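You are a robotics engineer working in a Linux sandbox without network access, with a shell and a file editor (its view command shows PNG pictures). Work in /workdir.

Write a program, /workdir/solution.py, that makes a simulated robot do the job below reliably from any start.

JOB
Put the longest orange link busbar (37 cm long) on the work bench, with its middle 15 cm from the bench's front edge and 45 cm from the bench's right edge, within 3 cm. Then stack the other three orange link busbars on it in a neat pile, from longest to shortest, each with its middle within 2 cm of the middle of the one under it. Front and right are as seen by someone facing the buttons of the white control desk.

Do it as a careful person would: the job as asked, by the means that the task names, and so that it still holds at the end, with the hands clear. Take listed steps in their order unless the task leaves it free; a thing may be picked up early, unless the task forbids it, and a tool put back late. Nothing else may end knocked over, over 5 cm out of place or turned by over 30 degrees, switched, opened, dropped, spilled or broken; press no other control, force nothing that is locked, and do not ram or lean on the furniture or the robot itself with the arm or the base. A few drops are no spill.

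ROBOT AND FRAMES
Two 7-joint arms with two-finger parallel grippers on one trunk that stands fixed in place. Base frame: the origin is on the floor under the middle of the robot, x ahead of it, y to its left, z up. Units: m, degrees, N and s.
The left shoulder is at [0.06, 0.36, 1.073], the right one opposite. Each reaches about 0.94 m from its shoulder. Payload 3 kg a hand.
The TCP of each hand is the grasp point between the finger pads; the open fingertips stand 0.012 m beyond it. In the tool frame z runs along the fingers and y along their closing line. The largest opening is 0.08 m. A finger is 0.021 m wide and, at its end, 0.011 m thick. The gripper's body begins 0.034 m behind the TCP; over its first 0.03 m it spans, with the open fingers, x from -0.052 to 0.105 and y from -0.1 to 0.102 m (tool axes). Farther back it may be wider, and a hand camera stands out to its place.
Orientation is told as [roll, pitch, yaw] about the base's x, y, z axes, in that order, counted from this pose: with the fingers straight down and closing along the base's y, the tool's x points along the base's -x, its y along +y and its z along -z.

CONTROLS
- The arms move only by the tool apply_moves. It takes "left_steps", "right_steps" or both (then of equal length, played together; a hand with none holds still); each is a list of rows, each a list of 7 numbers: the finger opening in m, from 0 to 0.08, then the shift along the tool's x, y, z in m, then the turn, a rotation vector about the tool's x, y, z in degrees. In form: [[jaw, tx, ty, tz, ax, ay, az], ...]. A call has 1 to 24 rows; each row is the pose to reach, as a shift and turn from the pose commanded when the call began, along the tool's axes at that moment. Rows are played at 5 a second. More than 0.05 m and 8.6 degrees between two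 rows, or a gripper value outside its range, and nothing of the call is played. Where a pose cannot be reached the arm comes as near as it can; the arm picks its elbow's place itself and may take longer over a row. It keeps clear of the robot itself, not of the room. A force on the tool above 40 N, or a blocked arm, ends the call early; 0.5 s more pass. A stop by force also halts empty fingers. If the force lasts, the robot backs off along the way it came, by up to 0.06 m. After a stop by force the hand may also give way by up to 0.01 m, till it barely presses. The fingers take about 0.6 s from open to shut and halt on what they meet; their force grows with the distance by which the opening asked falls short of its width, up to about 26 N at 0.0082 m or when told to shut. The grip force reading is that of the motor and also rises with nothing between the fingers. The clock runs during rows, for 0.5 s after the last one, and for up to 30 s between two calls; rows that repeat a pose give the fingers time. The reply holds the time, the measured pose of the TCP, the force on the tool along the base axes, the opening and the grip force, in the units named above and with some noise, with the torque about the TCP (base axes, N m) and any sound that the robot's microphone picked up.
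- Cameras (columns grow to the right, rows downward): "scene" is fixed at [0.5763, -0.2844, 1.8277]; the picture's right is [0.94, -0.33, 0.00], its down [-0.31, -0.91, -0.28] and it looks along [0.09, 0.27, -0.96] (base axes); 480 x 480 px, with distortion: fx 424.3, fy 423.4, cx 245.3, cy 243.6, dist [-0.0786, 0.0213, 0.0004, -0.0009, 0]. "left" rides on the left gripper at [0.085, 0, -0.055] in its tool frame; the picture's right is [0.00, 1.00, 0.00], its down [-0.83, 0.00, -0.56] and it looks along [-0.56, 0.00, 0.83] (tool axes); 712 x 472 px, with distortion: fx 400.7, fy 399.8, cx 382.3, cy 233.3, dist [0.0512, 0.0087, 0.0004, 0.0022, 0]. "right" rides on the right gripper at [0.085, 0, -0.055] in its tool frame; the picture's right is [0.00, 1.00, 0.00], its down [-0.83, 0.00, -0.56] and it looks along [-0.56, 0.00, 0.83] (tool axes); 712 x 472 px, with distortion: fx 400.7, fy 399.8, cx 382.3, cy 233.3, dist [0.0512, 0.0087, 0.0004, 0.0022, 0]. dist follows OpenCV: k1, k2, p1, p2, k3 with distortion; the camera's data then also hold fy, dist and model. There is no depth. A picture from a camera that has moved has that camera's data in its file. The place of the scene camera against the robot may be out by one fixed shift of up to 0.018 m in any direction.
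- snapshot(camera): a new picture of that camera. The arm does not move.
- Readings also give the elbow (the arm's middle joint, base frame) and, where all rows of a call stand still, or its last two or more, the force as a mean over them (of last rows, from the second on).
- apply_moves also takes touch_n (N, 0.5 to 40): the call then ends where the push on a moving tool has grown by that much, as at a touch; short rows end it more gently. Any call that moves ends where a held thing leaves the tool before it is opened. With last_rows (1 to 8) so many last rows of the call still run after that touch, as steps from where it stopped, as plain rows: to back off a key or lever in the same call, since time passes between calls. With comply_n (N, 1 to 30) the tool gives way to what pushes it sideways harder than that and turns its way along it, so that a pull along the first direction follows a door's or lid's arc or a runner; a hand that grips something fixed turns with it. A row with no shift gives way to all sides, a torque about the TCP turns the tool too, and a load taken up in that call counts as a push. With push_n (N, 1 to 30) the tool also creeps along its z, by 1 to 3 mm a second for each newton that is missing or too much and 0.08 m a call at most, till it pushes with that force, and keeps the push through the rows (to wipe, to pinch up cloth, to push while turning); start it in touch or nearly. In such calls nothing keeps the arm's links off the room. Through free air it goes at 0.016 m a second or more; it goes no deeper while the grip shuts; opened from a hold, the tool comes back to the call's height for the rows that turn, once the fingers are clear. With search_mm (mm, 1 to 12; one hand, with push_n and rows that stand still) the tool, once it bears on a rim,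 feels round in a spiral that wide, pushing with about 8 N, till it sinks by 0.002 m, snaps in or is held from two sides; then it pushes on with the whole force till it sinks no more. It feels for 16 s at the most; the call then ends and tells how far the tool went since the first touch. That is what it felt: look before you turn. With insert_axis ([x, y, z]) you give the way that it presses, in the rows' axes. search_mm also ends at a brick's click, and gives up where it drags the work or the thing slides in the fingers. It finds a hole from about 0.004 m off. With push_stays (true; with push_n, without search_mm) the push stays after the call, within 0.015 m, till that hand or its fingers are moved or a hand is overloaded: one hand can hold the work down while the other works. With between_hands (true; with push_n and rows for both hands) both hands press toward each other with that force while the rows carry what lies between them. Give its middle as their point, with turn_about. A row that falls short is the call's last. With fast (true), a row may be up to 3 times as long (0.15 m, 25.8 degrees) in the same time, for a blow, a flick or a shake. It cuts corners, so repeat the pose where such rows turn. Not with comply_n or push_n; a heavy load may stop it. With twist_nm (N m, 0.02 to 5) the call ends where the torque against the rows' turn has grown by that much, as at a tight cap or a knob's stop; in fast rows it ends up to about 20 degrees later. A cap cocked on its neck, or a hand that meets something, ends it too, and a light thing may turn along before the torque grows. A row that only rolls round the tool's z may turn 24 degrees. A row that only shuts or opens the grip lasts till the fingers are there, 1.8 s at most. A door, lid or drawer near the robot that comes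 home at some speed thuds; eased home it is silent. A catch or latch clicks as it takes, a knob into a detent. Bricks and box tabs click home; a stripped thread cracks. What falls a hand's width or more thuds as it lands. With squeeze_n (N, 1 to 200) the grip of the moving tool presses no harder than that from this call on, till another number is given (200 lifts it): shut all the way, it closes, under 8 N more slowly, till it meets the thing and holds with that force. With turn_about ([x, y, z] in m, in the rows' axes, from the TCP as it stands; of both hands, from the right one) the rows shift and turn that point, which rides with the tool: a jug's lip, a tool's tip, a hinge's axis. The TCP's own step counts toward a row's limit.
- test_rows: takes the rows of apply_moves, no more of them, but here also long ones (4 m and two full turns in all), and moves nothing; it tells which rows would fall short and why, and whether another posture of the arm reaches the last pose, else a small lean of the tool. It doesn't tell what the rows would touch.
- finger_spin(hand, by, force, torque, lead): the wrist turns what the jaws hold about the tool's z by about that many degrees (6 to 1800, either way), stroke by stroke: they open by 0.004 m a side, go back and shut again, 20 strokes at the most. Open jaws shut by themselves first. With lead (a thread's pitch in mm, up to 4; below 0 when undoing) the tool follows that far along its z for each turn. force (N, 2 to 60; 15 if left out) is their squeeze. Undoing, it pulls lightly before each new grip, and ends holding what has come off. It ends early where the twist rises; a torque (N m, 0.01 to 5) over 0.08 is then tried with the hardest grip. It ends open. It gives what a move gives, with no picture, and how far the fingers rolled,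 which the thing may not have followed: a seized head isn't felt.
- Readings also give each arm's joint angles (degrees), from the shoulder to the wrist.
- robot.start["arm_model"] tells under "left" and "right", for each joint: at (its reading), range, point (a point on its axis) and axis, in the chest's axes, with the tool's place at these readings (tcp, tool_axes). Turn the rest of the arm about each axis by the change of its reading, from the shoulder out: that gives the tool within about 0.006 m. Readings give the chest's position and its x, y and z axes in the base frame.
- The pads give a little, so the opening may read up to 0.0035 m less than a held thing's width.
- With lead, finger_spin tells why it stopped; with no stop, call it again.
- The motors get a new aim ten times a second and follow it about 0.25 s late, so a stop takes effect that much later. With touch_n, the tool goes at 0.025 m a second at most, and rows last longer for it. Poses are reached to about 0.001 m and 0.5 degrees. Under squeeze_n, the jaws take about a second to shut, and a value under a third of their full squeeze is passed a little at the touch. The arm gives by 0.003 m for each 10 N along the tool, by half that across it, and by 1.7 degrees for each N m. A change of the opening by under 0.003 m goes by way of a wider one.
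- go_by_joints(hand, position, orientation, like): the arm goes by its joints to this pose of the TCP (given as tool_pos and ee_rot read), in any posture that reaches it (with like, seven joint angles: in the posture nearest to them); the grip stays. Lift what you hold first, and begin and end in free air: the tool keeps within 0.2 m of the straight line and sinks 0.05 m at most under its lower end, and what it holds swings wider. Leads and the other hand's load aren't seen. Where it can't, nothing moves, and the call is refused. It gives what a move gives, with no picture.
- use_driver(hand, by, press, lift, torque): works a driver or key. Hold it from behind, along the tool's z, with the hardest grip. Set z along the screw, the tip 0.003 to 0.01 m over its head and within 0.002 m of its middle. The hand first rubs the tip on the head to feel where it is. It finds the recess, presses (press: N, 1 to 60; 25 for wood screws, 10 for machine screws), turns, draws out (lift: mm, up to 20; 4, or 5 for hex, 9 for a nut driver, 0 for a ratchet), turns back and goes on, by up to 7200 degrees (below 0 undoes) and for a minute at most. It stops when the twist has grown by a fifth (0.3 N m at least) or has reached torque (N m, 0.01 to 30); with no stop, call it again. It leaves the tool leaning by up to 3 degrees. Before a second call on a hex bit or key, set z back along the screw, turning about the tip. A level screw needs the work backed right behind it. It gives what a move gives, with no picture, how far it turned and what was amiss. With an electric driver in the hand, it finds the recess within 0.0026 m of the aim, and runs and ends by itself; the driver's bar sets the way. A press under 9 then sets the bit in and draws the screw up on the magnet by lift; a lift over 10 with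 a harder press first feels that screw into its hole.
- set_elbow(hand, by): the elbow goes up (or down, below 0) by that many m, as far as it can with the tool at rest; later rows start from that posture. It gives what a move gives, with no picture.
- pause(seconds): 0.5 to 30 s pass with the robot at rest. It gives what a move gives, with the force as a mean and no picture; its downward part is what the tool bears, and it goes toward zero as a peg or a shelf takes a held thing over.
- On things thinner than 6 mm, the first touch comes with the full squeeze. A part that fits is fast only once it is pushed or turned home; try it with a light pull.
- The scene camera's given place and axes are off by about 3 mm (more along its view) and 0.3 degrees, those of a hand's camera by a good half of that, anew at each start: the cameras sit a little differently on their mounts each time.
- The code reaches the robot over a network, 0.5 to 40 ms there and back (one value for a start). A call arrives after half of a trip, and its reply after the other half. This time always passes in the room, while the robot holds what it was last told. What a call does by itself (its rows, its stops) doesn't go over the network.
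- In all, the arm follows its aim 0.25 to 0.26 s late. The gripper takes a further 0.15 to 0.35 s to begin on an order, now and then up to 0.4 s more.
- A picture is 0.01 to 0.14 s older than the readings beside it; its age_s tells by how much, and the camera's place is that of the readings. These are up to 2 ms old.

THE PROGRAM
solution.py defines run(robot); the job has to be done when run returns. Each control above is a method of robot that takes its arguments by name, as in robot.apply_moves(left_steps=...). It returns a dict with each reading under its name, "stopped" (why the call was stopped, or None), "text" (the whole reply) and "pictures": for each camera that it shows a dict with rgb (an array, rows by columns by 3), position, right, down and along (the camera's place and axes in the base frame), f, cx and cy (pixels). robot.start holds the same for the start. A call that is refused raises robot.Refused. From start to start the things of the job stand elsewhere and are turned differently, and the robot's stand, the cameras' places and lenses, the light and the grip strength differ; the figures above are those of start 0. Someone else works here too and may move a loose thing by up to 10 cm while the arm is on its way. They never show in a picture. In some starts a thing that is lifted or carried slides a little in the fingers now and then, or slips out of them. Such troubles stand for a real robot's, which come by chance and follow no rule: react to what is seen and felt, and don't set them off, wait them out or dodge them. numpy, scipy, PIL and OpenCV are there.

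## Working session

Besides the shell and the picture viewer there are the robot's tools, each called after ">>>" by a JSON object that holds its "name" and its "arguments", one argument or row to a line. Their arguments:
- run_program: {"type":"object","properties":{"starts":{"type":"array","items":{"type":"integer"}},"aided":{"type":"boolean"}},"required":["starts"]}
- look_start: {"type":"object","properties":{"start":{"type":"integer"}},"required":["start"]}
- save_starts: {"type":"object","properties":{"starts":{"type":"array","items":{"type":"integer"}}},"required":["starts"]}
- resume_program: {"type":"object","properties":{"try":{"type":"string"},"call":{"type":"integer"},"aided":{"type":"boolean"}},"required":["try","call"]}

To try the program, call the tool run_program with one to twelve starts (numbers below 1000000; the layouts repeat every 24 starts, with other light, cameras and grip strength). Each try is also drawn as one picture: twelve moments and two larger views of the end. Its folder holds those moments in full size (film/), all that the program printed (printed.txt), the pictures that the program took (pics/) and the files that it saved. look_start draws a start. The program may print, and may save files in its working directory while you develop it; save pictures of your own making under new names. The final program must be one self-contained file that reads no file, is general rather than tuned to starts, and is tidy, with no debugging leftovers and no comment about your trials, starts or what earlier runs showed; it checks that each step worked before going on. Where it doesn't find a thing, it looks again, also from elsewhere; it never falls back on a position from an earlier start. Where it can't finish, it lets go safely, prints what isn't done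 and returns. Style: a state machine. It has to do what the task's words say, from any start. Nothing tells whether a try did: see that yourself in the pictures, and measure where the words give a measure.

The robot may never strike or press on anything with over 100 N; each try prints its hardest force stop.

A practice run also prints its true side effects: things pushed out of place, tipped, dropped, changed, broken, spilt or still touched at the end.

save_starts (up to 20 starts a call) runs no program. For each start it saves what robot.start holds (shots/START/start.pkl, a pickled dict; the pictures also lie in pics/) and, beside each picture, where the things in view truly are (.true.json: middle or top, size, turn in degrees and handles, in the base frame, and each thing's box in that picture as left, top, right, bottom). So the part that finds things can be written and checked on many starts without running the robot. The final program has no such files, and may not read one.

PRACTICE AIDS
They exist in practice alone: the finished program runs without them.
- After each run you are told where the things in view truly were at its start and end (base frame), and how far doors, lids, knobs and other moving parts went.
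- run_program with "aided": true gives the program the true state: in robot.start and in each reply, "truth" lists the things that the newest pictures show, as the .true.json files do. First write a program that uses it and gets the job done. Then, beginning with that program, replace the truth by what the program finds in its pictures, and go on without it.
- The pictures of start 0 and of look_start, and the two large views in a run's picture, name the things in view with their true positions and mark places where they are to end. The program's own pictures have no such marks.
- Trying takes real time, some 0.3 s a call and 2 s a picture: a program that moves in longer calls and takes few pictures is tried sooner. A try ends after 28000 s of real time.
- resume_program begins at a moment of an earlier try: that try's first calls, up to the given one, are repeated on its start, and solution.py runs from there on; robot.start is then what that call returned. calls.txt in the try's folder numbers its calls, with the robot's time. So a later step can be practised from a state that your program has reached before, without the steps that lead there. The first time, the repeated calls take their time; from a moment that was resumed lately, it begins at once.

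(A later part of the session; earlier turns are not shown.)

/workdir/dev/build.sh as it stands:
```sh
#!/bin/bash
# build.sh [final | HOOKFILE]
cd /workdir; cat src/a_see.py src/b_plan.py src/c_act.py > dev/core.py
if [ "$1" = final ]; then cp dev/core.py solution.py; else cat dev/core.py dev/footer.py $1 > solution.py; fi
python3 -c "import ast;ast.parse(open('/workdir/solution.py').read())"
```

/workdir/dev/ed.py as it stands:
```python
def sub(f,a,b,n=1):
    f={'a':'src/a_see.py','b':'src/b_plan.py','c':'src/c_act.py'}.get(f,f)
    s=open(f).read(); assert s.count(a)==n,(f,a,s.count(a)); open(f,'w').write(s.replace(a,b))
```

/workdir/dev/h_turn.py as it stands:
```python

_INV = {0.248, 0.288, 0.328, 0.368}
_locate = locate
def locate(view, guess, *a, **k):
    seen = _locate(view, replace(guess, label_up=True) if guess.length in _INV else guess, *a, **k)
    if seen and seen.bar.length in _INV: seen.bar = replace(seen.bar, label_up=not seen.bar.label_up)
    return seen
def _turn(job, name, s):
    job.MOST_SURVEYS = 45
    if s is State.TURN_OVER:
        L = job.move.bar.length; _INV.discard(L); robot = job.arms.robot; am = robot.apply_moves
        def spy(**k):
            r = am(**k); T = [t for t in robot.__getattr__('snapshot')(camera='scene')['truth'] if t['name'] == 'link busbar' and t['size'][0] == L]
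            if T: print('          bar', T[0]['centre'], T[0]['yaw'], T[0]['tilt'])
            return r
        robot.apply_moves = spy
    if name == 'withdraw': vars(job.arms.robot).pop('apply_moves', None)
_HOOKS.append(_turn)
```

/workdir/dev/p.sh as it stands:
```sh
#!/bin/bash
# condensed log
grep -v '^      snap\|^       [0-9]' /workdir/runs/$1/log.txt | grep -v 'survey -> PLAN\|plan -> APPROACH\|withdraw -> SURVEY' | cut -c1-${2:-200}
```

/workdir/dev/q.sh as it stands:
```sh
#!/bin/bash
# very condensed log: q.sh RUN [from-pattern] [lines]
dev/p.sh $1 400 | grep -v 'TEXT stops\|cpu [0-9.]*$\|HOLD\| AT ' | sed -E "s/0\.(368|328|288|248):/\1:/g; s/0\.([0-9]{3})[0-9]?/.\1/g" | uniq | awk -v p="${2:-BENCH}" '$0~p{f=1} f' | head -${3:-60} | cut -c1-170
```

```bash
cd /workdir; cat > dev/ev.sh <<'E'
#!/bin/bash
# events only: ev.sh RUN...
for r in "$@"; do echo "== $r"; grep -v "^      snap\|^       [0-9]" runs/$r/log.txt | grep "INJECT\|No grip\|slipped\|stopped on\|SHORT\|DRAG[-0-9L]\|TURN \|pile is not\|thud\|Not done\|failed\|Traceback" | sed -E "s/0\.(368|328|288|248):/\1:/g; s/0\.([0-9]{3})[0-9]?/.\1/g; s/ => .*//; s/^ *//" | cut -c1-${W:-110}; done
E
chmod +x dev/ev.sh; dev/ev.sh 021_start{9,3,17,20,23,18}
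```

```text
== 021_start9
INJECT .328 aside -.018 along -.007 yaw 1.7
MOVE right 0.0 0.06 DRAG-90  328:(.744,-.172,92.6,L0,DOWN) -> 328:(.764,-.171,92.6,L0,DOWN)
MOVE right -.148 0.04  TURN 328:(.635,-.165,90.2,L0,DOWN) ->
No grip: the bar is not where it was seen before.
MOVE right -.148 0.04  TURN 328:(.623,-.164,90.7,L0,DOWN) ->
TEXT heard: thud
The bar slipped out of the fingers.
INJECT .288 aside .006 along -.047 yaw 0.8
INJECT .248 aside .010 along -.000 yaw 0.5
MOVE right 0.0 0.06 DRAG-90  248:(.672,-.166,88.7,L0,DOWN) -> 248:(.652,-.166,88.7,L0,DOWN)
No grip: the fingers did not come down beside the bar.
MOVE right -.108 0.04  TURN 248:(.635,-.184,90.6,L0,DOWN) ->
The bar slipped out of the fingers.
== 021_start3
INJECT .328 aside -.005 along -.005 yaw -4.1
INJECT .288 aside .022 along -.000 yaw -0.3
MOVE right 0.0 0.06 DRAG-90  288:(.673,-.162,90.7,L0) -> 288:(.653,-.162,90.7,L0)
The bar slipped out of the fingers.
INJECT .248 aside .015 along .003 yaw 0.2
MOVE right 0.0 0.06 DRAG-90  248:(.676,-.165,89.8,L0,EDGE) -> 248:(.646,-.165,89.8,L0,DOWN)
No grip: the fingers did not come down beside the bar.
MOVE right 0.0 0.06 DRAG-90  248:(.661,-.161,92.1,L0,DOWN) -> 248:(.641,-.161,92.1,L0,DOWN)
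MOVE right -.108 0.04  TURN 248:(.639,-.163,92.6,L0,DOWN) ->
The bar slipped out of the fingers.
== 021_start17
INJECT .328 aside -.010 along .003 yaw 2.4
MOVE right 0.0 0.06 DRAG-90  328:(.729,-.211,90.4,L0) -> 328:(.759,-.211,90.4,L0)
The bar slipped out of the fingers.
The bar slipped out of the fingers.
The bar slipped out of the fingers.
INJECT .288 aside .023 along .004 yaw -1.7
MOVE right 0.0 0.06 DRAG-90  288:(.677,-.207,90.3,L0) -> 288:(.647,-.207,90.3,L0)
INJECT .248 aside .012 along -.003 yaw -1.0
No grip: the fingers did not come down beside the bar.
MOVE right -.108 0.04  TURN 248:(.637,-.210,90.3,L0,DOWN) ->
The bar slipped out of the fingers.
== 021_start20
INJECT .328 aside .010 along -.002 yaw -8.7
INJECT .288 aside .021 along -.006 yaw -0.3
MOVE right 0.0 0.06 DRAG-90  288:(.735,-.165,90.8,L0) -> 288:(.705,-.166,90.8,L0)
INJECT .248 aside .010 along .001 yaw -2.6
MOVE right -.108 0.04  TURN 248:(.687,-.159,90.3,L0,DOWN) ->
== 021_start23
INJECT .328 aside -.014 along .001 yaw -0.5
MOVE right 0.0 0.06 DRAG-90  328:(.729,-.223,90.5,L0) -> 328:(.759,-.223,90.5,L0)
INJECT .288 aside .012 along -.006 yaw 1.0
MOVE right 0.0 0.06 DRAG-90  288:(.681,-.230,91.6,L0,DOWN) -> 288:(.651,-.231,91.6,L0,DOWN)
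MOVE right -.128 0.04  TURN 288:(.637,-.217,90.4,L0,DOWN) ->
The bar slipped out of the fingers.
No grip: the bar is not where it was seen before.
MOVE left 0.0 0.06 DRAG90  248:(.754,.201,-94.5,L0) -> 248:(.704,.205,-94.5,L0)
INJECT .248 aside .008 along .002 yaw -0.9
== 021_start18
INJECT .328 aside -.018 along .001 yaw 1.4
MOVE right 0.0 0.06 DRAG-90  328:(.683,-.210,89.8,L0) -> 328:(.713,-.210,89.8,L0)
INJECT .288 aside .023 along -.008 yaw -0.4
MOVE right 0.0 0.06 DRAG-90  288:(.636,-.220,89.9,L0) -> 288:(.606,-.220,89.9,L0)
INJECT .248 aside .022 along .007 yaw 2.2
MOVE right -.108 0.04  TURN 248:(.589,-.192,90.3,L0,DOWN) ->
```

```bash
cd /workdir; for r in 9 3 17 23 20; do echo == $r; awk '/grip -> TURN_OVER/{f=1} f{print} /turn_over -> /{f=0}' runs/021_start$r/log.txt | sed -E "s/0\.([0-9]{3})[0-9]?/.\1/g; s/ M \[[^]]*\]//; s/stopped in row ([0-9]+) \([a-z]+ hand\)/STOP \1/; s/\] \[[^]]*\] F/] F/" | grep -v "grip -> \|turn_over ->" | cut -c1-125; done
```

```text
== 9
       204.4 right 23 [.626, -.267, 1.1903] F [-0.3, 0.3, 0.2] w .019 6.2 
       205.6 right 23 [.625, -.268, 1.1905] F [-0.8, 1.1, -0.2] w .019 6.5 STOP 3: the force on the tool changed by as much a
       210.8 right 23 [.624, -.182, 1.1733] F [0.4, -0.1, 0.1] w .006 0.2 STOP 23: the held thing left the tool; the commande
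     TEXT heard: thud
       212.5 right 6 [.625, -.182, 1.1733] F [1.5, 0.5, 0.4] w .000 18.8 
The bar slipped out of the fingers.
       464.8 right 17 [.634, -.260, 1.1094] F [-0.6, -0.3, 1.4] w .019 4.6 
       466.1 right 23 [.635, -.259, 1.1075] F [0.1, -0.2, 0.9] w .019 4.0 STOP 4: the force on the tool changed by as much as
       471.3 right 23 [.635, -.171, 1.0923] F [-1.3, -0.1, 1.3] w .020 3.7 
       475.2 right 17 [.634, -.109, 1.0732] F [-0.4, -0.1, 0.2] w .019 4.7 
       480.3 right 23 [.634, -.082, .968] F [0.3, 1.0, -1.9] w .019 4.6 
       483.4 right 17 [.634, -.067, .914] F [-0.1, 0.3, -0.5] w .009 0.1 STOP 13: the held thing left the tool; the commanded
       485.2 right 6 [.633, -.067, .914] F [-0.4, 0.6, 0.3] w .000 17.9 
The bar slipped out of the fingers.
== 3
       430.2 right 17 [.644, -.238, 1.109] F [0.0, -0.5, 2.5] w .019 4.4 
       431.5 right 23 [.644, -.238, 1.1085] F [-0.4, 0.5, -1.3] w .019 4.4 STOP 3: the force on the tool changed by as much a
       436.6 right 23 [.640, -.150, 1.1071] F [0.5, 1.3, 2.9] w .019 4.9 
       440.6 right 17 [.639, -.087, 1.0946] F [0.2, 0.9, 1.0] w .019 4.4 
       445.7 right 23 [.639, -.064, .988] F [-0.4, -0.6, -1.0] w .019 4.2 
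       449.1 right 21 [.637, -.048, .926] F [0.2, -0.6, 0.4] w 0.0 28.4 STOP 15: the held thing left the tool; the commanded 
       450.8 right 6 [.637, -.049, .926] F [-0.3, -0.5, 0.9] w 0.0 27.3 
The bar slipped out of the fingers.
== 17
       470.4 right 17 [.636, -.283, 1.1104] F [0.9, 0.9, 0.1] w .016 0.0 STOP 17: the held thing left the tool; the commanded
       472.1 right 6 [.636, -.283, 1.1101] F [-0.3, 0.2, -1.0] w .000 28.8 
The bar slipped out of the fingers.
== 23
       243.8 right 20 [.638, -.305, 1.1511] F [-0.4, 0.5, -1.4] w 0.02 6.1 
       244.9 right 23 [.639, -.305, 1.1509] F [1.2, -0.2, -0.2] w 0.02 6.5 STOP 3: the force on the tool changed by as much a
       250.1 right 23 [.638, -.219, 1.1363] F [0.3, 0.9, 2.8] w 0.02 6.0 
       255.2 right 23 [.637, -.132, 1.1145] F [0.1, 0.2, 1.0] w .019 6.5 
       256.1 right 2 [.637, -.129, 1.113] F [0.0, 0.4, -0.9] w .019 6.3 
       261.2 right 23 [.638, -.103, 1.008] F [0.3, 0.4, -1.2] w .019 7.0 
       265.7 right 23 [.637, -.081, 0.92] F [0.1, 0.0, -0.2] w .014 0.1 STOP 20: the held thing left the tool; the commanded 
       267.4 right 6 [.637, -.081, .920] F [-0.4, 0.7, 0.1] w .000 25.2 
The bar slipped out of the fingers.
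== 20
       385.4 right 17 [.688, -.234, 1.1116] F [0.3, -0.4, 0.5] w .019 5.2 
       386.4 right 23 [.688, -.235, 1.1113] F [-0.1, -0.1, -1.1] w .019 5.0 STOP 2: the force on the tool changed by as much 
       391.5 right 23 [.687, -.148, 1.1049] F [0.8, 0.8, 1.8] w .019 4.7 
       395.4 right 17 [.687, -.084, 1.0895] F [-0.1, 0.3, 0.2] w .019 5.1 
       400.5 right 23 [.686, -.062, .984] F [-0.1, 0.1, -0.8] w .019 5.2 
       405.1 right 20 [.687, -.037, .893] F [-0.1, 0.1, -0.9] w .019 5.1 
```

```bash
cd /workdir; python3 - <<'E'
import sys; sys.path.insert(0,'dev')
from ed import sub
sub('b','STUB = 0.016 ','STUB = 0.028 ')
E
dev/build.sh dev/h_turn.py; cat > dev/turns.sh <<'E'
#!/bin/bash
for r in "$@"; do echo == $r; awk '/grip -> TURN_OVER/{f=1;s=""} f&&/^       [0-9]/{l=$0} f&&/^          bar/{b=$0; s=s" "$NF} f&&/thud/{s=s" thud"} f&&/left the tool/{s=s" LOST"} f&&/passed its limit/{s=s" 40N"} f&&/stopped on its way/{s=s" STOPPED"} /MOVE/{m=$5" "$6} /turn_over -> /{f=0; print substr(m,1,12), s}' runs/$r/log.txt; done
E
chmod +x dev/turns.sh
```

```text
(no output)
```

>>> {"name": "run_program", "arguments": {
  "starts": [9,23],
  "aided": true
}}

```text
start 9: the program ran to its end; ended at 766 s after 440 calls; force stops 0; side effects: none; picture: runs/022_start9/film.png
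truly, at the start (base frame, m): link busbar middle [0.598, -0.221, 0.864], turned -90.0 degrees; link busbar middle [0.787, -0.076, 0.864], turned -86.0 degrees; link busbar middle [0.63, 0.2, 0.864], turned -90.0 degrees; link busbar middle [0.737, 0.216, 0.864], turned 56.0 degrees; main switch middle [0.865, 0.266, 0.927], turned to 90.0 degrees (shut 0.0, open 90.0); mode switch middle [0.865, 0.331, 0.927], turned to 0.0 degrees (shut 0.0, open 90.0); vacuum switch middle [0.865, 0.396, 0.927], turned to 0.0 degrees (shut 0.0, open 90.0); swing across button middle [0.865, 0.455, 0.923], slid to -0.0 (shut 0.0, open 0.004); knurled nut middle [0.91, 0.075, 0.901], turned -90.0 degrees; used cap bin middle [0.915, -0.37, 0.882], turned -90.0 degrees
truly, at the end (base frame, m): link busbar middle [0.705, -0.166, 0.864], turned -89.0 degrees; bench front strip top [0.695, 0.59, 0.86], turned -90.0 degrees; link busbar middle [0.705, -0.167, 0.872], turned -90.0 degrees; link busbar middle [0.704, -0.166, 0.88], turned -89.0 degrees; link busbar middle [0.704, -0.167, 0.888], turned 91.0 degrees
truly, parts that move: main switch turns from 0 (shut) to 90 (open) degrees: 90 at the start, 90 to 90 on the way, 90 at the end; mode switch turns from 0 (shut) to 90 (open) degrees: 0 at the start, 0 to 0 on the way, 0 at the end; vacuum switch turns from 0 (shut) to 90 (open) degrees: 0 at the start, 0 to 0 on the way, 0 at the end; swing across button slides from 0 (shut) to 4 (open) mm: -0 at the start, -0 to -0 on the way, -0 at the end; scanner button slides from 0 (shut) to 3 (open) mm: -0 at the start, -0 to -0 on the way, -0 at the end; emergency stop button slides from 0 (shut) to 8 (open) mm: 0 at the start, 0 to 0 on the way, 0 at the end; reset button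 slides from 0 (shut) to 4 (open) mm: -0 at the start, -0 to -0 on the way, -0 at the end; lower button slides from 0 (shut) to 4 (open) mm: -0 at the start, -0 to -0 on the way, -0 at the end
Done: the four busbars are piled at the spot, from longest to shortest.

start 23: the program ran to its end; ended at 801 s after 449 calls; force stops 0; side effects: link bar tipped; picture: runs/022_start23/film.png
truly, at the start (base frame, m): link busbar middle [0.612, -0.321, 0.864], turned -90.0 degrees; bench front strip top [0.695, 0.54, 0.86], turned -90.0 degrees; link busbar middle [0.79, -0.25, 0.864], turned -90.0 degrees; link busbar middle [0.63, 0.15, 0.864], turned -90.0 degrees; link busbar middle [0.756, 0.2, 0.864], turned 86.0 degrees; main switch middle [0.865, 0.216, 0.927], turned to 90.0 degrees (shut 0.0, open 90.0); mode switch middle [0.865, 0.281, 0.927], turned to 0.0 degrees (shut 0.0, open 90.0); vacuum switch middle [0.865, 0.346, 0.927], turned to 0.0 degrees (shut 0.0, open 90.0); swing across button middle [0.865, 0.405, 0.923], slid to -0.0 (shut 0.0, open 0.004); knurled nut middle [0.91, 0.025, 0.901], turned -90.0 degrees; lower button middle [0.865, 0.46, 0.923], slid to -0.0 (shut 0.0, open 0.004); reset button middle [0.947, 0.35, 0.923], slid to -0.0 (shut 0.0, open 0.004); emergency stop button middle [0.988, 0.221, 0.944], slid to 0.0 (shut 0.0, open 0.008)
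truly, at the end (base frame, m): link busbar middle [0.707, -0.22, 0.864], turned -90.0 degrees; bench front strip top [0.695, 0.54, 0.86], turned -90.0 degrees; link busbar middle [0.707, -0.217, 0.872], turned 90.0 degrees; link busbar middle [0.707, -0.22, 0.88], turned -90.0 degrees; link busbar middle [0.708, -0.22, 0.888], turned 90.0 degrees
truly, parts that move: main switch turns from 0 (shut) to 90 (open) degrees: 90 at the start, 90 to 90 on the way, 90 at the end; mode switch turns from 0 (shut) to 90 (open) degrees: 0 at the start, 0 to 0 on the way, 0 at the end; vacuum switch turns from 0 (shut) to 90 (open) degrees: 0 at the start, 0 to 0 on the way, 0 at the end; swing across button slides from 0 (shut) to 4 (open) mm: -0 at the start, -0 to -0 on the way, -0 at the end; lower button slides from 0 (shut) to 4 (open) mm: -0 at the start, -0 to -0 on the way, -0 at the end; reset button slides from 0 (shut) to 4 (open) mm: -0 at the start, -0 to -0 on the way, -0 at the end; emergency stop button slides from 0 (shut) to 8 (open) mm: 0 at the start, 0 to 0 on the way, 0 at the end; degreaser bottle trigger turns from 0 (shut) to 20 (open) degrees: -0 at the start, -0 to -0 on the way, -0 at the end
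Done: the four busbars are piled at the spot, from longest to shortest.
```

```bash
cd /workdir; dev/turns.sh 022_start9 022_start23
```

```text
== 022_start9
TURN 0.368:(  70 91 91 104 117 122 147 167 177
TURN 0.368:(  110 89 89 76 62 57 32 12 3
TURN 0.288:(  85 85 102 117 152 176
TURN 0.288:(  98 98 80 69 31 6 4
TURN 0.248:(  LOST 1 0
== 022_start23
TURN 0.368:(  70 90 90 103 117 122 148 168 177
TURN 0.368:(  110 93 93 79 65 60 33 13 3
TURN 0.328:(  82 82 99 114 117 148 169 176
TURN 0.288:(  85 85 102 118 152 175
TURN 0.288:(  94 94 78 63 28 4
TURN 0.248:(  92 92 112 121 159 175
TURN 0.248:(  88 88 69 57 21 4
```

```bash
cd /workdir; for r in 022_start9 022_start23; do dev/q.sh $r BENCH 400 | grep "MOVE.* 328\|No grip\|slipped\|BENCH" | cut -c1-105; dev/q.sh $r BENCH 400 | grep -B1 "MOVE.* 328" | grep BARS | tail -3|head -1; done
```

```text
   BENCH 0.86 [ .558 -.615 ] 368:(.705,-.164,90.4,L0)
   MOVE right 0.0 0.04   328:(.780,-.074,93.8,L0,DOWN) -> 328:(.635,-.164,90.4,L0,DOWN) => 328:(.635,-.16
   MOVE right -.136 0.04  TURN 328:(.636,-.165,90.4,L0,DOWN) -> => 328:(.636,-.165,90.4,L0,DOWN)
No grip: the bar lies the other way up.
   MOVE right 0.0 0.04   328:(.635,-.168,90.7,L0) -> 328:(.645,-.165,90.6,L1) => 328:(.705,-.164,90.6,L1)
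No grip: the bar lies the other way up.
   MOVE right -.136 0.04  TURN 328:(.636,-.166,90.4,L0,DOWN) -> => 328:(.636,-.166,90.4,L0,DOWN)
No grip: the bar lies the other way up.
   MOVE right 0.0 0.06 DRAG-90  328:(.635,-.168,90.7,L0) -> 328:(.655,-.167,90.7,L0) => 328:(.655,-.167,9
   MOVE right -.136 0.04  TURN 328:(.654,-.165,90.9,L0,DOWN) -> => 328:(.654,-.165,90.9,L0,DOWN)
No grip: the bar lies the other way up.
   MOVE right 0.0 0.04   328:(.654,-.166,90.9,L0) -> 328:(.645,-.165,90.6,L1) => 328:(.705,-.164,90.6,L1)
No grip: the bar lies the other way up.
   MOVE right -.136 0.04  TURN 328:(.654,-.164,90.6,L0,DOWN) -> => 328:(.654,-.164,90.6,L0,DOWN)
No grip: the bar lies the other way up.
   MOVE right 0.0 0.06 DRAG-90  328:(.654,-.166,90.6,L0) -> 328:(.614,-.166,90.6,L0) => 328:(.614,-.166,9
   MOVE right -.136 0.04  TURN 328:(.617,-.166,93.6,L0,DOWN) -> => 328:(.617,-.166,93.6,L0,DOWN)
No grip: the bar lies the other way up.
   MOVE right 0.0 0.06 DRAG-90  328:(.617,-.166,93.6,L0) -> 328:(.597,-.168,93.6,L0) => 328:(.597,-.168,9
   MOVE right 0.0 0.04   328:(.597,-.166,93.6,L0,DOWN) -> 328:(.625,-.164,90.4,L0,DOWN) => 328:(.625,-.16
   MOVE right -.136 0.04  TURN 328:(.625,-.164,90.2,L0,DOWN) -> => 328:(.625,-.164,90.2,L0,DOWN)
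No grip: the bar lies the other way up.
   MOVE right 0.0 0.04   328:(.625,-.167,90.2,L0) -> 328:(.645,-.165,90.6,L1) => 328:(.705,-.164,90.6,L1)
No grip: the bar lies the other way up.
   MOVE right 0.0 0.04   328:(.625,-.165,90.2,L0,DOWN) -> 328:(.645,-.165,90.6,L1) => 328:(.705,-.164,90.
The bar slipped out of the fingers.
   BARS 288:(.625,.200,89.8,L0,DOWN) 248:(.731,.216,55.7,L0,DOWN) 368:(.705,-.164,90.6,L0) 328:(.625,-.164,90.2,L0,DOWN) piled 1
   BENCH 0.86 [ .559 -.667] 368:(.707,-.217,90.2,L0)
   MOVE right 0.02 0.04   328:(.789,-.254,90.1,L0,DOWN) -> 328:(.637,-.237,90.2,L0,DOWN) => 328:(.637,-.2
   MOVE right -.136 0.04  TURN 328:(.637,-.236,90.4,L0,DOWN) -> => 328:(.637,-.236,90.4,L0,DOWN)
No grip: the bar lies the other way up.
   MOVE right 0.0 0.04   328:(.638,-.240,90.4,L0) -> 328:(.647,-.217,89.8,L1) => 328:(.707,-.217,89.8,L1)
No grip: the bar lies the other way up.
   MOVE right -.136 0.04  TURN 328:(.638,-.238,90.1,L0,DOWN) -> => 328:(.638,-.238,90.1,L0,DOWN)
No grip: the bar lies the other way up.
   MOVE right 0.0 0.06 DRAG-90  328:(.638,-.240,90.4,L0) -> 328:(.618,-.240,90.4,L0) => 328:(.618,-.240,9
   MOVE right -.136 0.04  TURN 328:(.619,-.240,90.3,L0,DOWN) -> => 328:(.619,-.240,90.3,L0,DOWN)
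No grip: the bar lies the other way up.
   MOVE right 0.0 0.04   328:(.619,-.238,90.6,L0) -> 328:(.647,-.217,89.8,L1) => 328:(.707,-.217,89.8,L1)
No grip: the bar lies the other way up.
   MOVE right -.136 0.04  TURN 328:(.620,-.236,90.3,L0,DOWN) -> => 328:(.620,-.236,90.3,L0,DOWN)
No grip: the bar lies the other way up.
   MOVE right 0.0 0.06 DRAG-90  328:(.619,-.238,90.6,L0) -> 328:(.599,-.238,90.6,L0) => 328:(.599,-.238,9
   MOVE right 0.0 0.04   328:(.599,-.241,90.6,L0,DOWN) -> 328:(.627,-.237,90.2,L0,DOWN) => 328:(.627,-.23
   MOVE right -.136 0.04  TURN 328:(.627,-.237,90.2,L0,DOWN) -> => 328:(.627,-.237,90.2,L0,DOWN)
No grip: the bar lies the other way up.
   MOVE right 0.0 0.04   328:(.628,-.240,90.5,L0) -> 328:(.647,-.217,89.8,L1) => 328:(.707,-.217,89.8,L1)
No grip: the bar lies the other way up.
   MOVE right -.136 0.04  TURN 328:(.628,-.238,90.2,L0,DOWN) -> => 328:(.628,-.238,90.2,L0,DOWN)
   MOVE right 0.0 0.04   328:(.627,-.214,90.6,L0,DOWN) -> 328:(.647,-.217,89.8,L1) => 328:(.707,-.217,89.
   BARS 288:(.628,.150,89.9,L0,DOWN) 248:(.754,.200,85.4,L0,DOWN) 368:(.707,-.217,89.8,L0) 328:(.628,-.240,90.5,L0) piled 1
```

```bash
cd /workdir && wc -l src/*.py && cat src/a_see.py
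```

```text
  366 src/a_see.py
  455 src/b_plan.py
  420 src/c_act.py
 1241 total
"""Piles four link busbars, longest first, at a measured spot of the work bench.

A state machine looks at the bench with the hand cameras, plans one move of one
bar, does it under the eye of the camera and the force sensor, and looks again.
Lengths are in m and angles in radians, in the robot's base frame.
"""
from collections import Counter
from copy import copy
from dataclasses import dataclass, replace
from enum import Enum, auto

import cv2
import numpy as np
from scipy import ndimage
from scipy.spatial.transform import Rotation

# The job.
FROM_FRONT, FROM_RIGHT = 0.15, 0.45

# How far a bar may lie from a place and still count as there: along it, across it and in degrees.
GOAL_TOLERANCE = (0.012, 0.012, 15)
PILE_TOLERANCE = (0.008, 0.004, 2.5)
SURVEY_TOLERANCE = (0.018, 0.016, 4)

# A link busbar: an orange sleeve with a label in its middle and two bare ends.
BAR_LENGTHS = (0.368, 0.328, 0.288, 0.248)
BAR_WIDTH, BAR_HEIGHT, BARE_END = 0.022, 0.008, 0.024
LABEL_LENGTH, LABEL_WIDTH = 0.050, 0.014

# The robot. A hand's yaw is that of its camera's line of sight. It points straight down or, to reach
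# farther, leans so that its wrist goes back along that line and its camera rises.
HANDS = ("right", "left")
SIDE = {"right": -1, "left": 1}
SHOULDER = {hand: np.array([0.06, 0.36 * SIDE[hand]]) for hand in HANDS}
REACH, FARTHEST = 0.785, 1.05
LEAN, WRIST, WRIST_TURN = np.radians(28), 0.19, np.radians(225)
FINGERTIP, FINGER_WIDTH, FINGER_THICKNESS = 0.012, 0.021, 0.012
FULL_OPENING = 0.08

# The map of the bench's surroundings: its cell and its extent.
CELL = 0.004
MAP_X, MAP_Y = np.arange(0.2, 1.3, CELL), np.arange(-1.2, 1.0, CELL)


# ---------------------------------------------------------------- geometry

def first(results):
    """The first result that is something, or None."""
    return next(filter(None, results), None)


def heading(yaw):
    return np.stack([np.cos(yaw), np.sin(yaw)], axis=-1)


def across(yaw):
    return heading(yaw + np.pi / 2)


def half_turn(angle):
    """The angle folded into +-90 degrees: a bar looks the same from both ends."""
    return (angle + np.pi / 2) % np.pi - np.pi / 2


def at_height(xy, z):
    return np.concatenate([xy, np.full(np.shape(xy)[:-1] + (1,), z)], axis=-1)


def ticks(half, step):
    """Evenly spaced values round 0 that reach at least to +-half."""
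    count = int(np.ceil(half / step - 1e-9))
    return np.arange(-count, count + 1) * step


def map_points():
    return np.stack(np.meshgrid(MAP_X, MAP_Y, indexing="ij"), axis=-1)


@dataclass(frozen=True)
class Bar:
    """Where a bar lies; its level is the number of bars under it."""
    length: float
    middle: np.ndarray
    yaw: float
    level: int = 0
    label_up: bool = True
    on_edge: bool = False

    @property
    def width(self):
        return BAR_HEIGHT if self.on_edge else BAR_WIDTH

    @property
    def top(self):
        """The height of its top over the bench."""
        return self.level * BAR_HEIGHT + (BAR_WIDTH if self.on_edge else BAR_HEIGHT)

    def points(self):
        count = int(self.length / 0.006)
        return self.middle + np.linspace(-0.5, 0.5, count)[:, None] * self.length * heading(self.yaw)

    def gap(self, points):
        """The distance of points from the bar's outline, below 0 inside it."""
        along = np.abs((points - self.middle) @ heading(self.yaw)) - self.length / 2
        aside = np.abs((points - self.middle) @ across(self.yaw)) - self.width / 2
        outside = np.hypot(np.maximum(along, 0), np.maximum(aside, 0))
        return outside + np.minimum(np.maximum(along, aside), 0)

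    def overlaps(self, other):
        return self.gap(other.points()).min() < 0.003

    def lies_like(self, other, along, aside, degrees):
        shift = self.middle - other.middle
        return (abs(shift @ heading(other.yaw)) <= along and abs(shift @ across(other.yaw)) <= aside
                and abs(half_turn(self.yaw - other.yaw)) <= np.radians(degrees))


# ------------------------------------------------------------------ seeing

class View:
    """A hand camera's picture, to be sampled at points of the room."""

    def __init__(self, picture, tcp, tool_axes, opening):
        self.picture = picture
        finger = np.array([[x, opening / 2 + y, z] for x in (-0.014, 0.014)
                           for y, z in ((-0.002, 0.015), (0.017, 0.015), (-0.002, -0.03), (0.034, -0.03))])
        self.usable = ~self._outlines(tcp + finger * (1, side, 1) @ tool_axes.T for side in (-1, 1))
        rgb = cv2.GaussianBlur(picture["rgb"].astype(np.float32), (0, 0), 0.7) + 1
        grey = rgb[self.usable & (np.ptp(rgb, axis=2) < 0.35 * rgb.max(axis=2))][::7]
        self.rgb = rgb / np.median(grey / grey.mean(axis=1, keepdims=True), axis=0)
        self.layers = np.dstack([self._orange(), self.usable]).astype(np.float32)

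    def _outlines(self, bodies):
        """The pixels that these convex bodies cover, each given by its corners."""
        covered = np.zeros(self.picture["rgb"].shape[:2], np.uint8)
        for corners in bodies:
            pixels = np.stack(self.pixels(corners), axis=-1)
            if np.abs(pixels).max() < 4000:
                cv2.fillConvexPoly(covered, cv2.convexHull(pixels.astype(np.int32)), 1)
        return covered.astype(bool)

    def without(self, bars, z, margin):
        """This view with some bars blotted out, down to the bench at height z."""
        pieces = []
        for bar in bars:
            line = replace(bar, length=bar.length + 2 * margin).points()
            rims = np.stack([at_height(line + side * (bar.width / 2 + margin) * across(bar.yaw), height)
                             for side in (-1, 1) for height in (z, z + bar.top)], axis=1)
            pieces += list(np.concatenate([rims[:-1], rims[1:]], axis=1))
        view = copy(self)
        view.usable = self.usable & ~self._outlines(pieces)
        view.layers = self.layers * view.usable[..., None]
        return view

    def _orange(self):
        """For each pixel, from 0 to 1: how surely it has a sleeve's strong orange and not that of copper."""
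        red, green, blue = np.moveaxis(self.rgb, 2, 0)
        hue = (green - blue) / np.maximum(red - blue, 1)
        strength = np.where((hue > 0.24) & (hue < 0.58) & (red > 35), (red - blue) / red, 0)
        strong = strength[self.usable & (strength > 0.6)]
        full = np.median(strong) if strong.size > 200 else 0.77
        near_sleeve = np.clip(0.5 + (cv2.dilate(strength, np.ones((3, 3))) / full - 0.82) / 0.16, 0, 1)
        return np.minimum(near_sleeve, np.clip(2 * strength / full - 0.6, 0, 1)) * self.usable

    def pixels(self, points):
        picture = self.picture
        rays = points - picture["position"]
        depth = np.maximum(rays @ picture["along"], 1e-3)
        x, y = rays @ picture["right"] / depth, rays @ picture["down"] / depth
        x, y = np.clip(x, -4, 4), np.clip(y, -4, 4)
        k1, k2, p1, p2, k3 = picture["dist"]
        r2 = x * x + y * y
        gain = 1 + r2 * (k1 + r2 * (k2 + r2 * k3))
        column = picture["cx"] + picture["f"] * (x * gain + 2 * p1 * x * y + p2 * (r2 + 2 * x * x))
        row = picture["cy"] + picture["fy"] * (y * gain + p1 * (r2 + 2 * y * y) + 2 * p2 * x * y)
        return column.astype(np.float32), row.astype(np.float32)

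    def sample(self, layer, xy, z):
        """A layer's values at a 2-D array of places at one height; 0 outside the picture."""
        return cv2.remap(np.asarray(layer, np.float32), *self.pixels(at_height(xy, z)), cv2.INTER_LINEAR)

    def shows(self, xy, z):
        return self.sample(self.usable, xy[None], z)[0] > 0.9

    def orange_share(self, xy, z):
        orange, usable = self.sample(self.layers, xy[None], z)[0].sum(axis=0)
        return orange / (usable + 1)


@dataclass
class Sighting:
    """A bar as one view shows it, and how many of its label's edges and of its ends were in view."""
    bar: Bar
    score: float
    label_edges: int
    ends: int

    @property
    def centred(self):
        """Whether enough was seen to tell where the bar's middle is."""
        return self.label_edges + self.ends > 0

    @property
    def measured(self):
        """Whether enough was seen to tell the bar's length."""
        return self.ends == 2 or (self.ends == 1 and self.label_edges == 2)


def best_match(view, guesses, z, along, aside, turns, step):
    """The best fit of one of the guesses, which are kinds of bar at one place, when shifted and turned.

    Orange counts for a fit where the sleeve would be, and against it on the label, on the bare
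    ends and beside the bar. There it must also show at the foot's height, or it is just the bar's
    flank. Gives the score, the bar and the share of orange in these four zones.
    """
    s, t = ticks(along, step), ticks(aside, step)
    rim_s, rim_t = int(max(BAR_LENGTHS) / 2 / step) + 1, int(BAR_WIDTH / step)
    strip_s, strip_t = ticks(s[-1] + rim_s * step, step), ticks(t[-1] + rim_t * step, step)

    def box(sums, length, width):
        rows, columns = int(width / 2 / step), int(length / 2 / step)
        band = sums[rim_t + rows + 1:][:len(t)] - sums[rim_t - rows:][:len(t)]
        return band[:, rim_s + columns + 1:][:, :len(s)] - band[:, rim_s - columns:][:, :len(s)]

    matches = []
    centre, foot_z = guesses[0].middle, z - guesses[0].top
    for yaw in guesses[0].yaw + turns:
        places = centre + strip_s[None, :, None] * heading(yaw) + strip_t[:, None, None] * across(yaw)
        top, foot = view.sample(view.layers, places, z), view.sample(view.layers, places, foot_z)
        top, solid = cv2.integral(top), cv2.integral(np.minimum(top, foot))
        for guess in guesses:
            sleeved = guess.length - 2 * BARE_END
            label = box(top, LABEL_LENGTH, LABEL_WIDTH) * guess.label_up
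            sleeve = box(top, sleeved, guess.width) - label
            bare = box(top, guess.length, guess.width) - sleeve - label
            beside = box(solid, sleeved, guess.width + 0.01) - box(solid, sleeved, guess.width)
            scores = sleeve @ [2, -1] + label @ [-3, 1] - 0.3 * bare[..., 0] - beside[..., 0]
            row, column = np.unravel_index(scores.argmax(), scores.shape)
            bar = replace(guess, middle=centre + s[column] * heading(yaw) + t[row] * across(yaw), yaw=yaw)
            shares = [zone[row, column, 0] / (zone[row, column, 1] + 5) for zone in (sleeve, label, bare, beside)]
            matches.append((scores[row, column] * step ** 2, bar, shares))
    return max(matches, key=lambda match: match[0])


def locate(view, guess, z, along, aside, degrees=9, lengths=None):
    """Looks near the guess for a bar whose top is at height z. Gives a sighting or None."""
    guesses = [replace(guess, length=length, label_up=label_up) for length in lengths or [guess.length]
               for label_up in ([False] if guess.on_edge else [guess.label_up, not guess.label_up])]
    _, bar, _ = best_match(view, guesses, z, along, aside, np.radians(ticks(degrees, 1.5)), 0.002)
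    score, bar, shares = best_match(view, [bar], z, 0.005, 0.003, np.radians(ticks(1.5, 0.3)), 0.002 / 3)
    sleeve, label, bare, beside = shares
    if score < 0.025 * BAR_WIDTH or sleeve < 0.76 or label > 0.5 or bare > 0.7:
        return None
    if beside > (0.65 if bar.label_up else 0.3):
        return None

    def edges_in_view(distance):
        probes = (distance + np.array([[-0.006], [0.006]])) * heading(bar.yaw)
        return sum(bool(view.shows(bar.middle + side * probes, z).all()) for side in (-1, 1))

    label_edges = edges_in_view(LABEL_LENGTH / 2) if bar.label_up else 0
    seen = Sighting(bar, score, label_edges, edges_in_view(bar.length / 2 - BARE_END))
    if not seen.centred:
        aside = (bar.middle - guess.middle) @ across(bar.yaw)
        seen.bar = replace(bar, middle=guess.middle + aside * across(bar.yaw))
    return seen


def sightings_in(view, z, lengths, on_edge):
    """What the view shows of bars of these lengths whose tops are at height z."""
    places = map_points()
    orange = view.sample(view.layers[..., 0], places, z)
    dx, dy = np.gradient(cv2.GaussianBlur(orange, (0, 0), 1))
    xx, yy, xy = (cv2.GaussianBlur(product, (0, 0), 4) for product in (dx * dx, dy * dy, dx * dy))
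    stripe = np.hypot(xx - yy, 2 * xy) * (orange > 0.5) * (places[..., 0] < FARTHEST)
    for _ in range(14):
        peak = np.unravel_index(stripe.argmax(), stripe.shape)
        if stripe[peak] < 0.012:
            break
        piece = Bar(0.08, places[peak], np.arctan2(2 * xy[peak], xx[peak] - yy[peak]) / 2 + np.pi / 2)
        stripe[piece.gap(places) < 0.006] = 0
        seen = locate(view, replace(piece, on_edge=on_edge), z, 0.16, 0.02, lengths=lengths)
        if seen:
            stripe[seen.bar.gap(places) < 0.004] = 0
            if seen.bar.middle[0] < FARTHEST:
                yield seen


def find_bars(views, z):
    """The bars that lie on the bench at height z, by length: for each length and place the clearest sighting."""
    sightings = [seen for view in views for seen in sightings_in(view, z + BAR_HEIGHT, BAR_LENGTHS, False)]
    bars = {}
    for seen in sorted(sightings, key=lambda seen: -seen.score):
        if seen.measured and not any(bar.lies_like(seen.bar, 0.03, 0.011, 4) for bar in bars.values()):
            bars.setdefault(seen.bar.length, seen.bar)
    return bars


def height_of_bars(pairs, heights):
    """Of these heights, the one at which the orange in both views of each pair coincides, or None."""
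    places = map_points()
    shares = []
    for z in heights:
        both = either = 0.0
        for pair in pairs:
            a, b = (view.sample(view.layers, places, z) for view in pair)
            both += np.minimum(a[..., 0], b[..., 0]).sum()
            either += (np.maximum(a[..., 0], b[..., 0]) * a[..., 1] * b[..., 1]).sum()
        shares.append(both / (either + 100))
    shares = ndimage.gaussian_filter1d(shares, 1.0)
    return float(heights[shares.argmax()]) if shares.max() > 0.3 else None


def bare_bench(view, z, bars):
    """The map's cells where the view shows the bare bench top: the even surface that the bars lie on."""
    shade = np.log(cv2.GaussianBlur(view.rgb, (0, 0), 1.3) + 8)
    slope = np.hypot(cv2.Sobel(shade, -1, 1, 0, scale=1 / 8), cv2.Sobel(shade, -1, 0, 1, scale=1 / 8)).max(axis=2)
    even = view.usable & (slope < max(0.009, 3.5 * np.median(slope)))
    seeds = np.concatenate([bar.points() + aside * across(bar.yaw)
                            for bar in bars for aside in (-0.05, -0.035, 0.035, 0.05)])
    seeds = seeds[view.sample(even, seeds[None], z)[0] > 0.99]
    if len(seeds) < 10:
        return np.zeros((len(MAP_X), len(MAP_Y)), bool)
    columns, rows = (np.rint(axis).astype(int) for axis in view.pixels(at_height(seeds, z)))
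    tint = cv2.GaussianBlur(shade - shade.mean(axis=2, keepdims=True), (0, 0), 2)
    even &= np.linalg.norm(tint - np.median(tint[rows, columns], axis=0), axis=2) < 0.06
    disc = cv2.getStructuringElement(cv2.MORPH_ELLIPSE, (7, 7))
    parts, _ = ndimage.label(cv2.erode(even.astype(np.uint8), disc))
    hits = np.bincount(parts[rows, columns], minlength=parts.max() + 1)
    hits[0] = 0
    bare = cv2.dilate(((parts == hits.argmax()) & (parts > 0)).astype(np.uint8), disc, iterations=2).astype(bool)
    holes, _ = ndimage.label(~bare)
    bare |= np.bincount(holes.ravel())[holes] < 120
    return view.sample(bare & view.usable, map_points(), z) > 0.5


def straight_edge(bare, seen, axis):
    """The line (a point and its direction) along which the bench begins on that axis of the map, or None."""
    places = map_points()
    if axis == 1:
        bare, seen, places = bare.T, seen.T, places.swapaxes(0, 1)
    lanes = np.flatnonzero(bare.any(axis=0))
    starts = bare[:, lanes].argmax(axis=0)
    points, in_view = places[starts, lanes], seen[np.maximum(starts - 5, 0), lanes]
    best_score, best = 40, None
    for yaw in np.pi / 2 * axis + np.radians(ticks(15, 0.5)) if len(points) else ():
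        depths = points @ heading(yaw)
        inside = depths[None, :] - depths[:, None]
        on_line = (np.abs(inside) < 0.005) & in_view
        scores = on_line.sum(axis=1) - 2 * (inside < -0.012).sum(axis=1)
        if scores.max() > best_score:
            best_score, best = scores.max(), points[on_line[scores.argmax()]]
    if best is None:
        return None
    direction = np.linalg.svd(best - best.mean(axis=0), full_matrices=False)[2][0]
    return best.mean(axis=0), direction * np.sign(direction[1 - axis])


def bench_edges(views, z, bars):
    """The bench's front and right edge, or None. Stretches that a bar lies along are left out."""
    places = map_points()
    bare = np.any([bare_bench(view, z, bars) for view in views], axis=0)
    seen = np.any([view.sample(view.usable, places, z) > 0.9 for view in views], axis=0)
    seen &= np.min([bar.gap(places) for bar in bars], axis=0) > 0.012
    front, right = straight_edge(bare, seen, 0), straight_edge(bare, seen, 1)
    return (front, right) if front and right and abs(front[1] @ right[1]) < 0.05 else None
```

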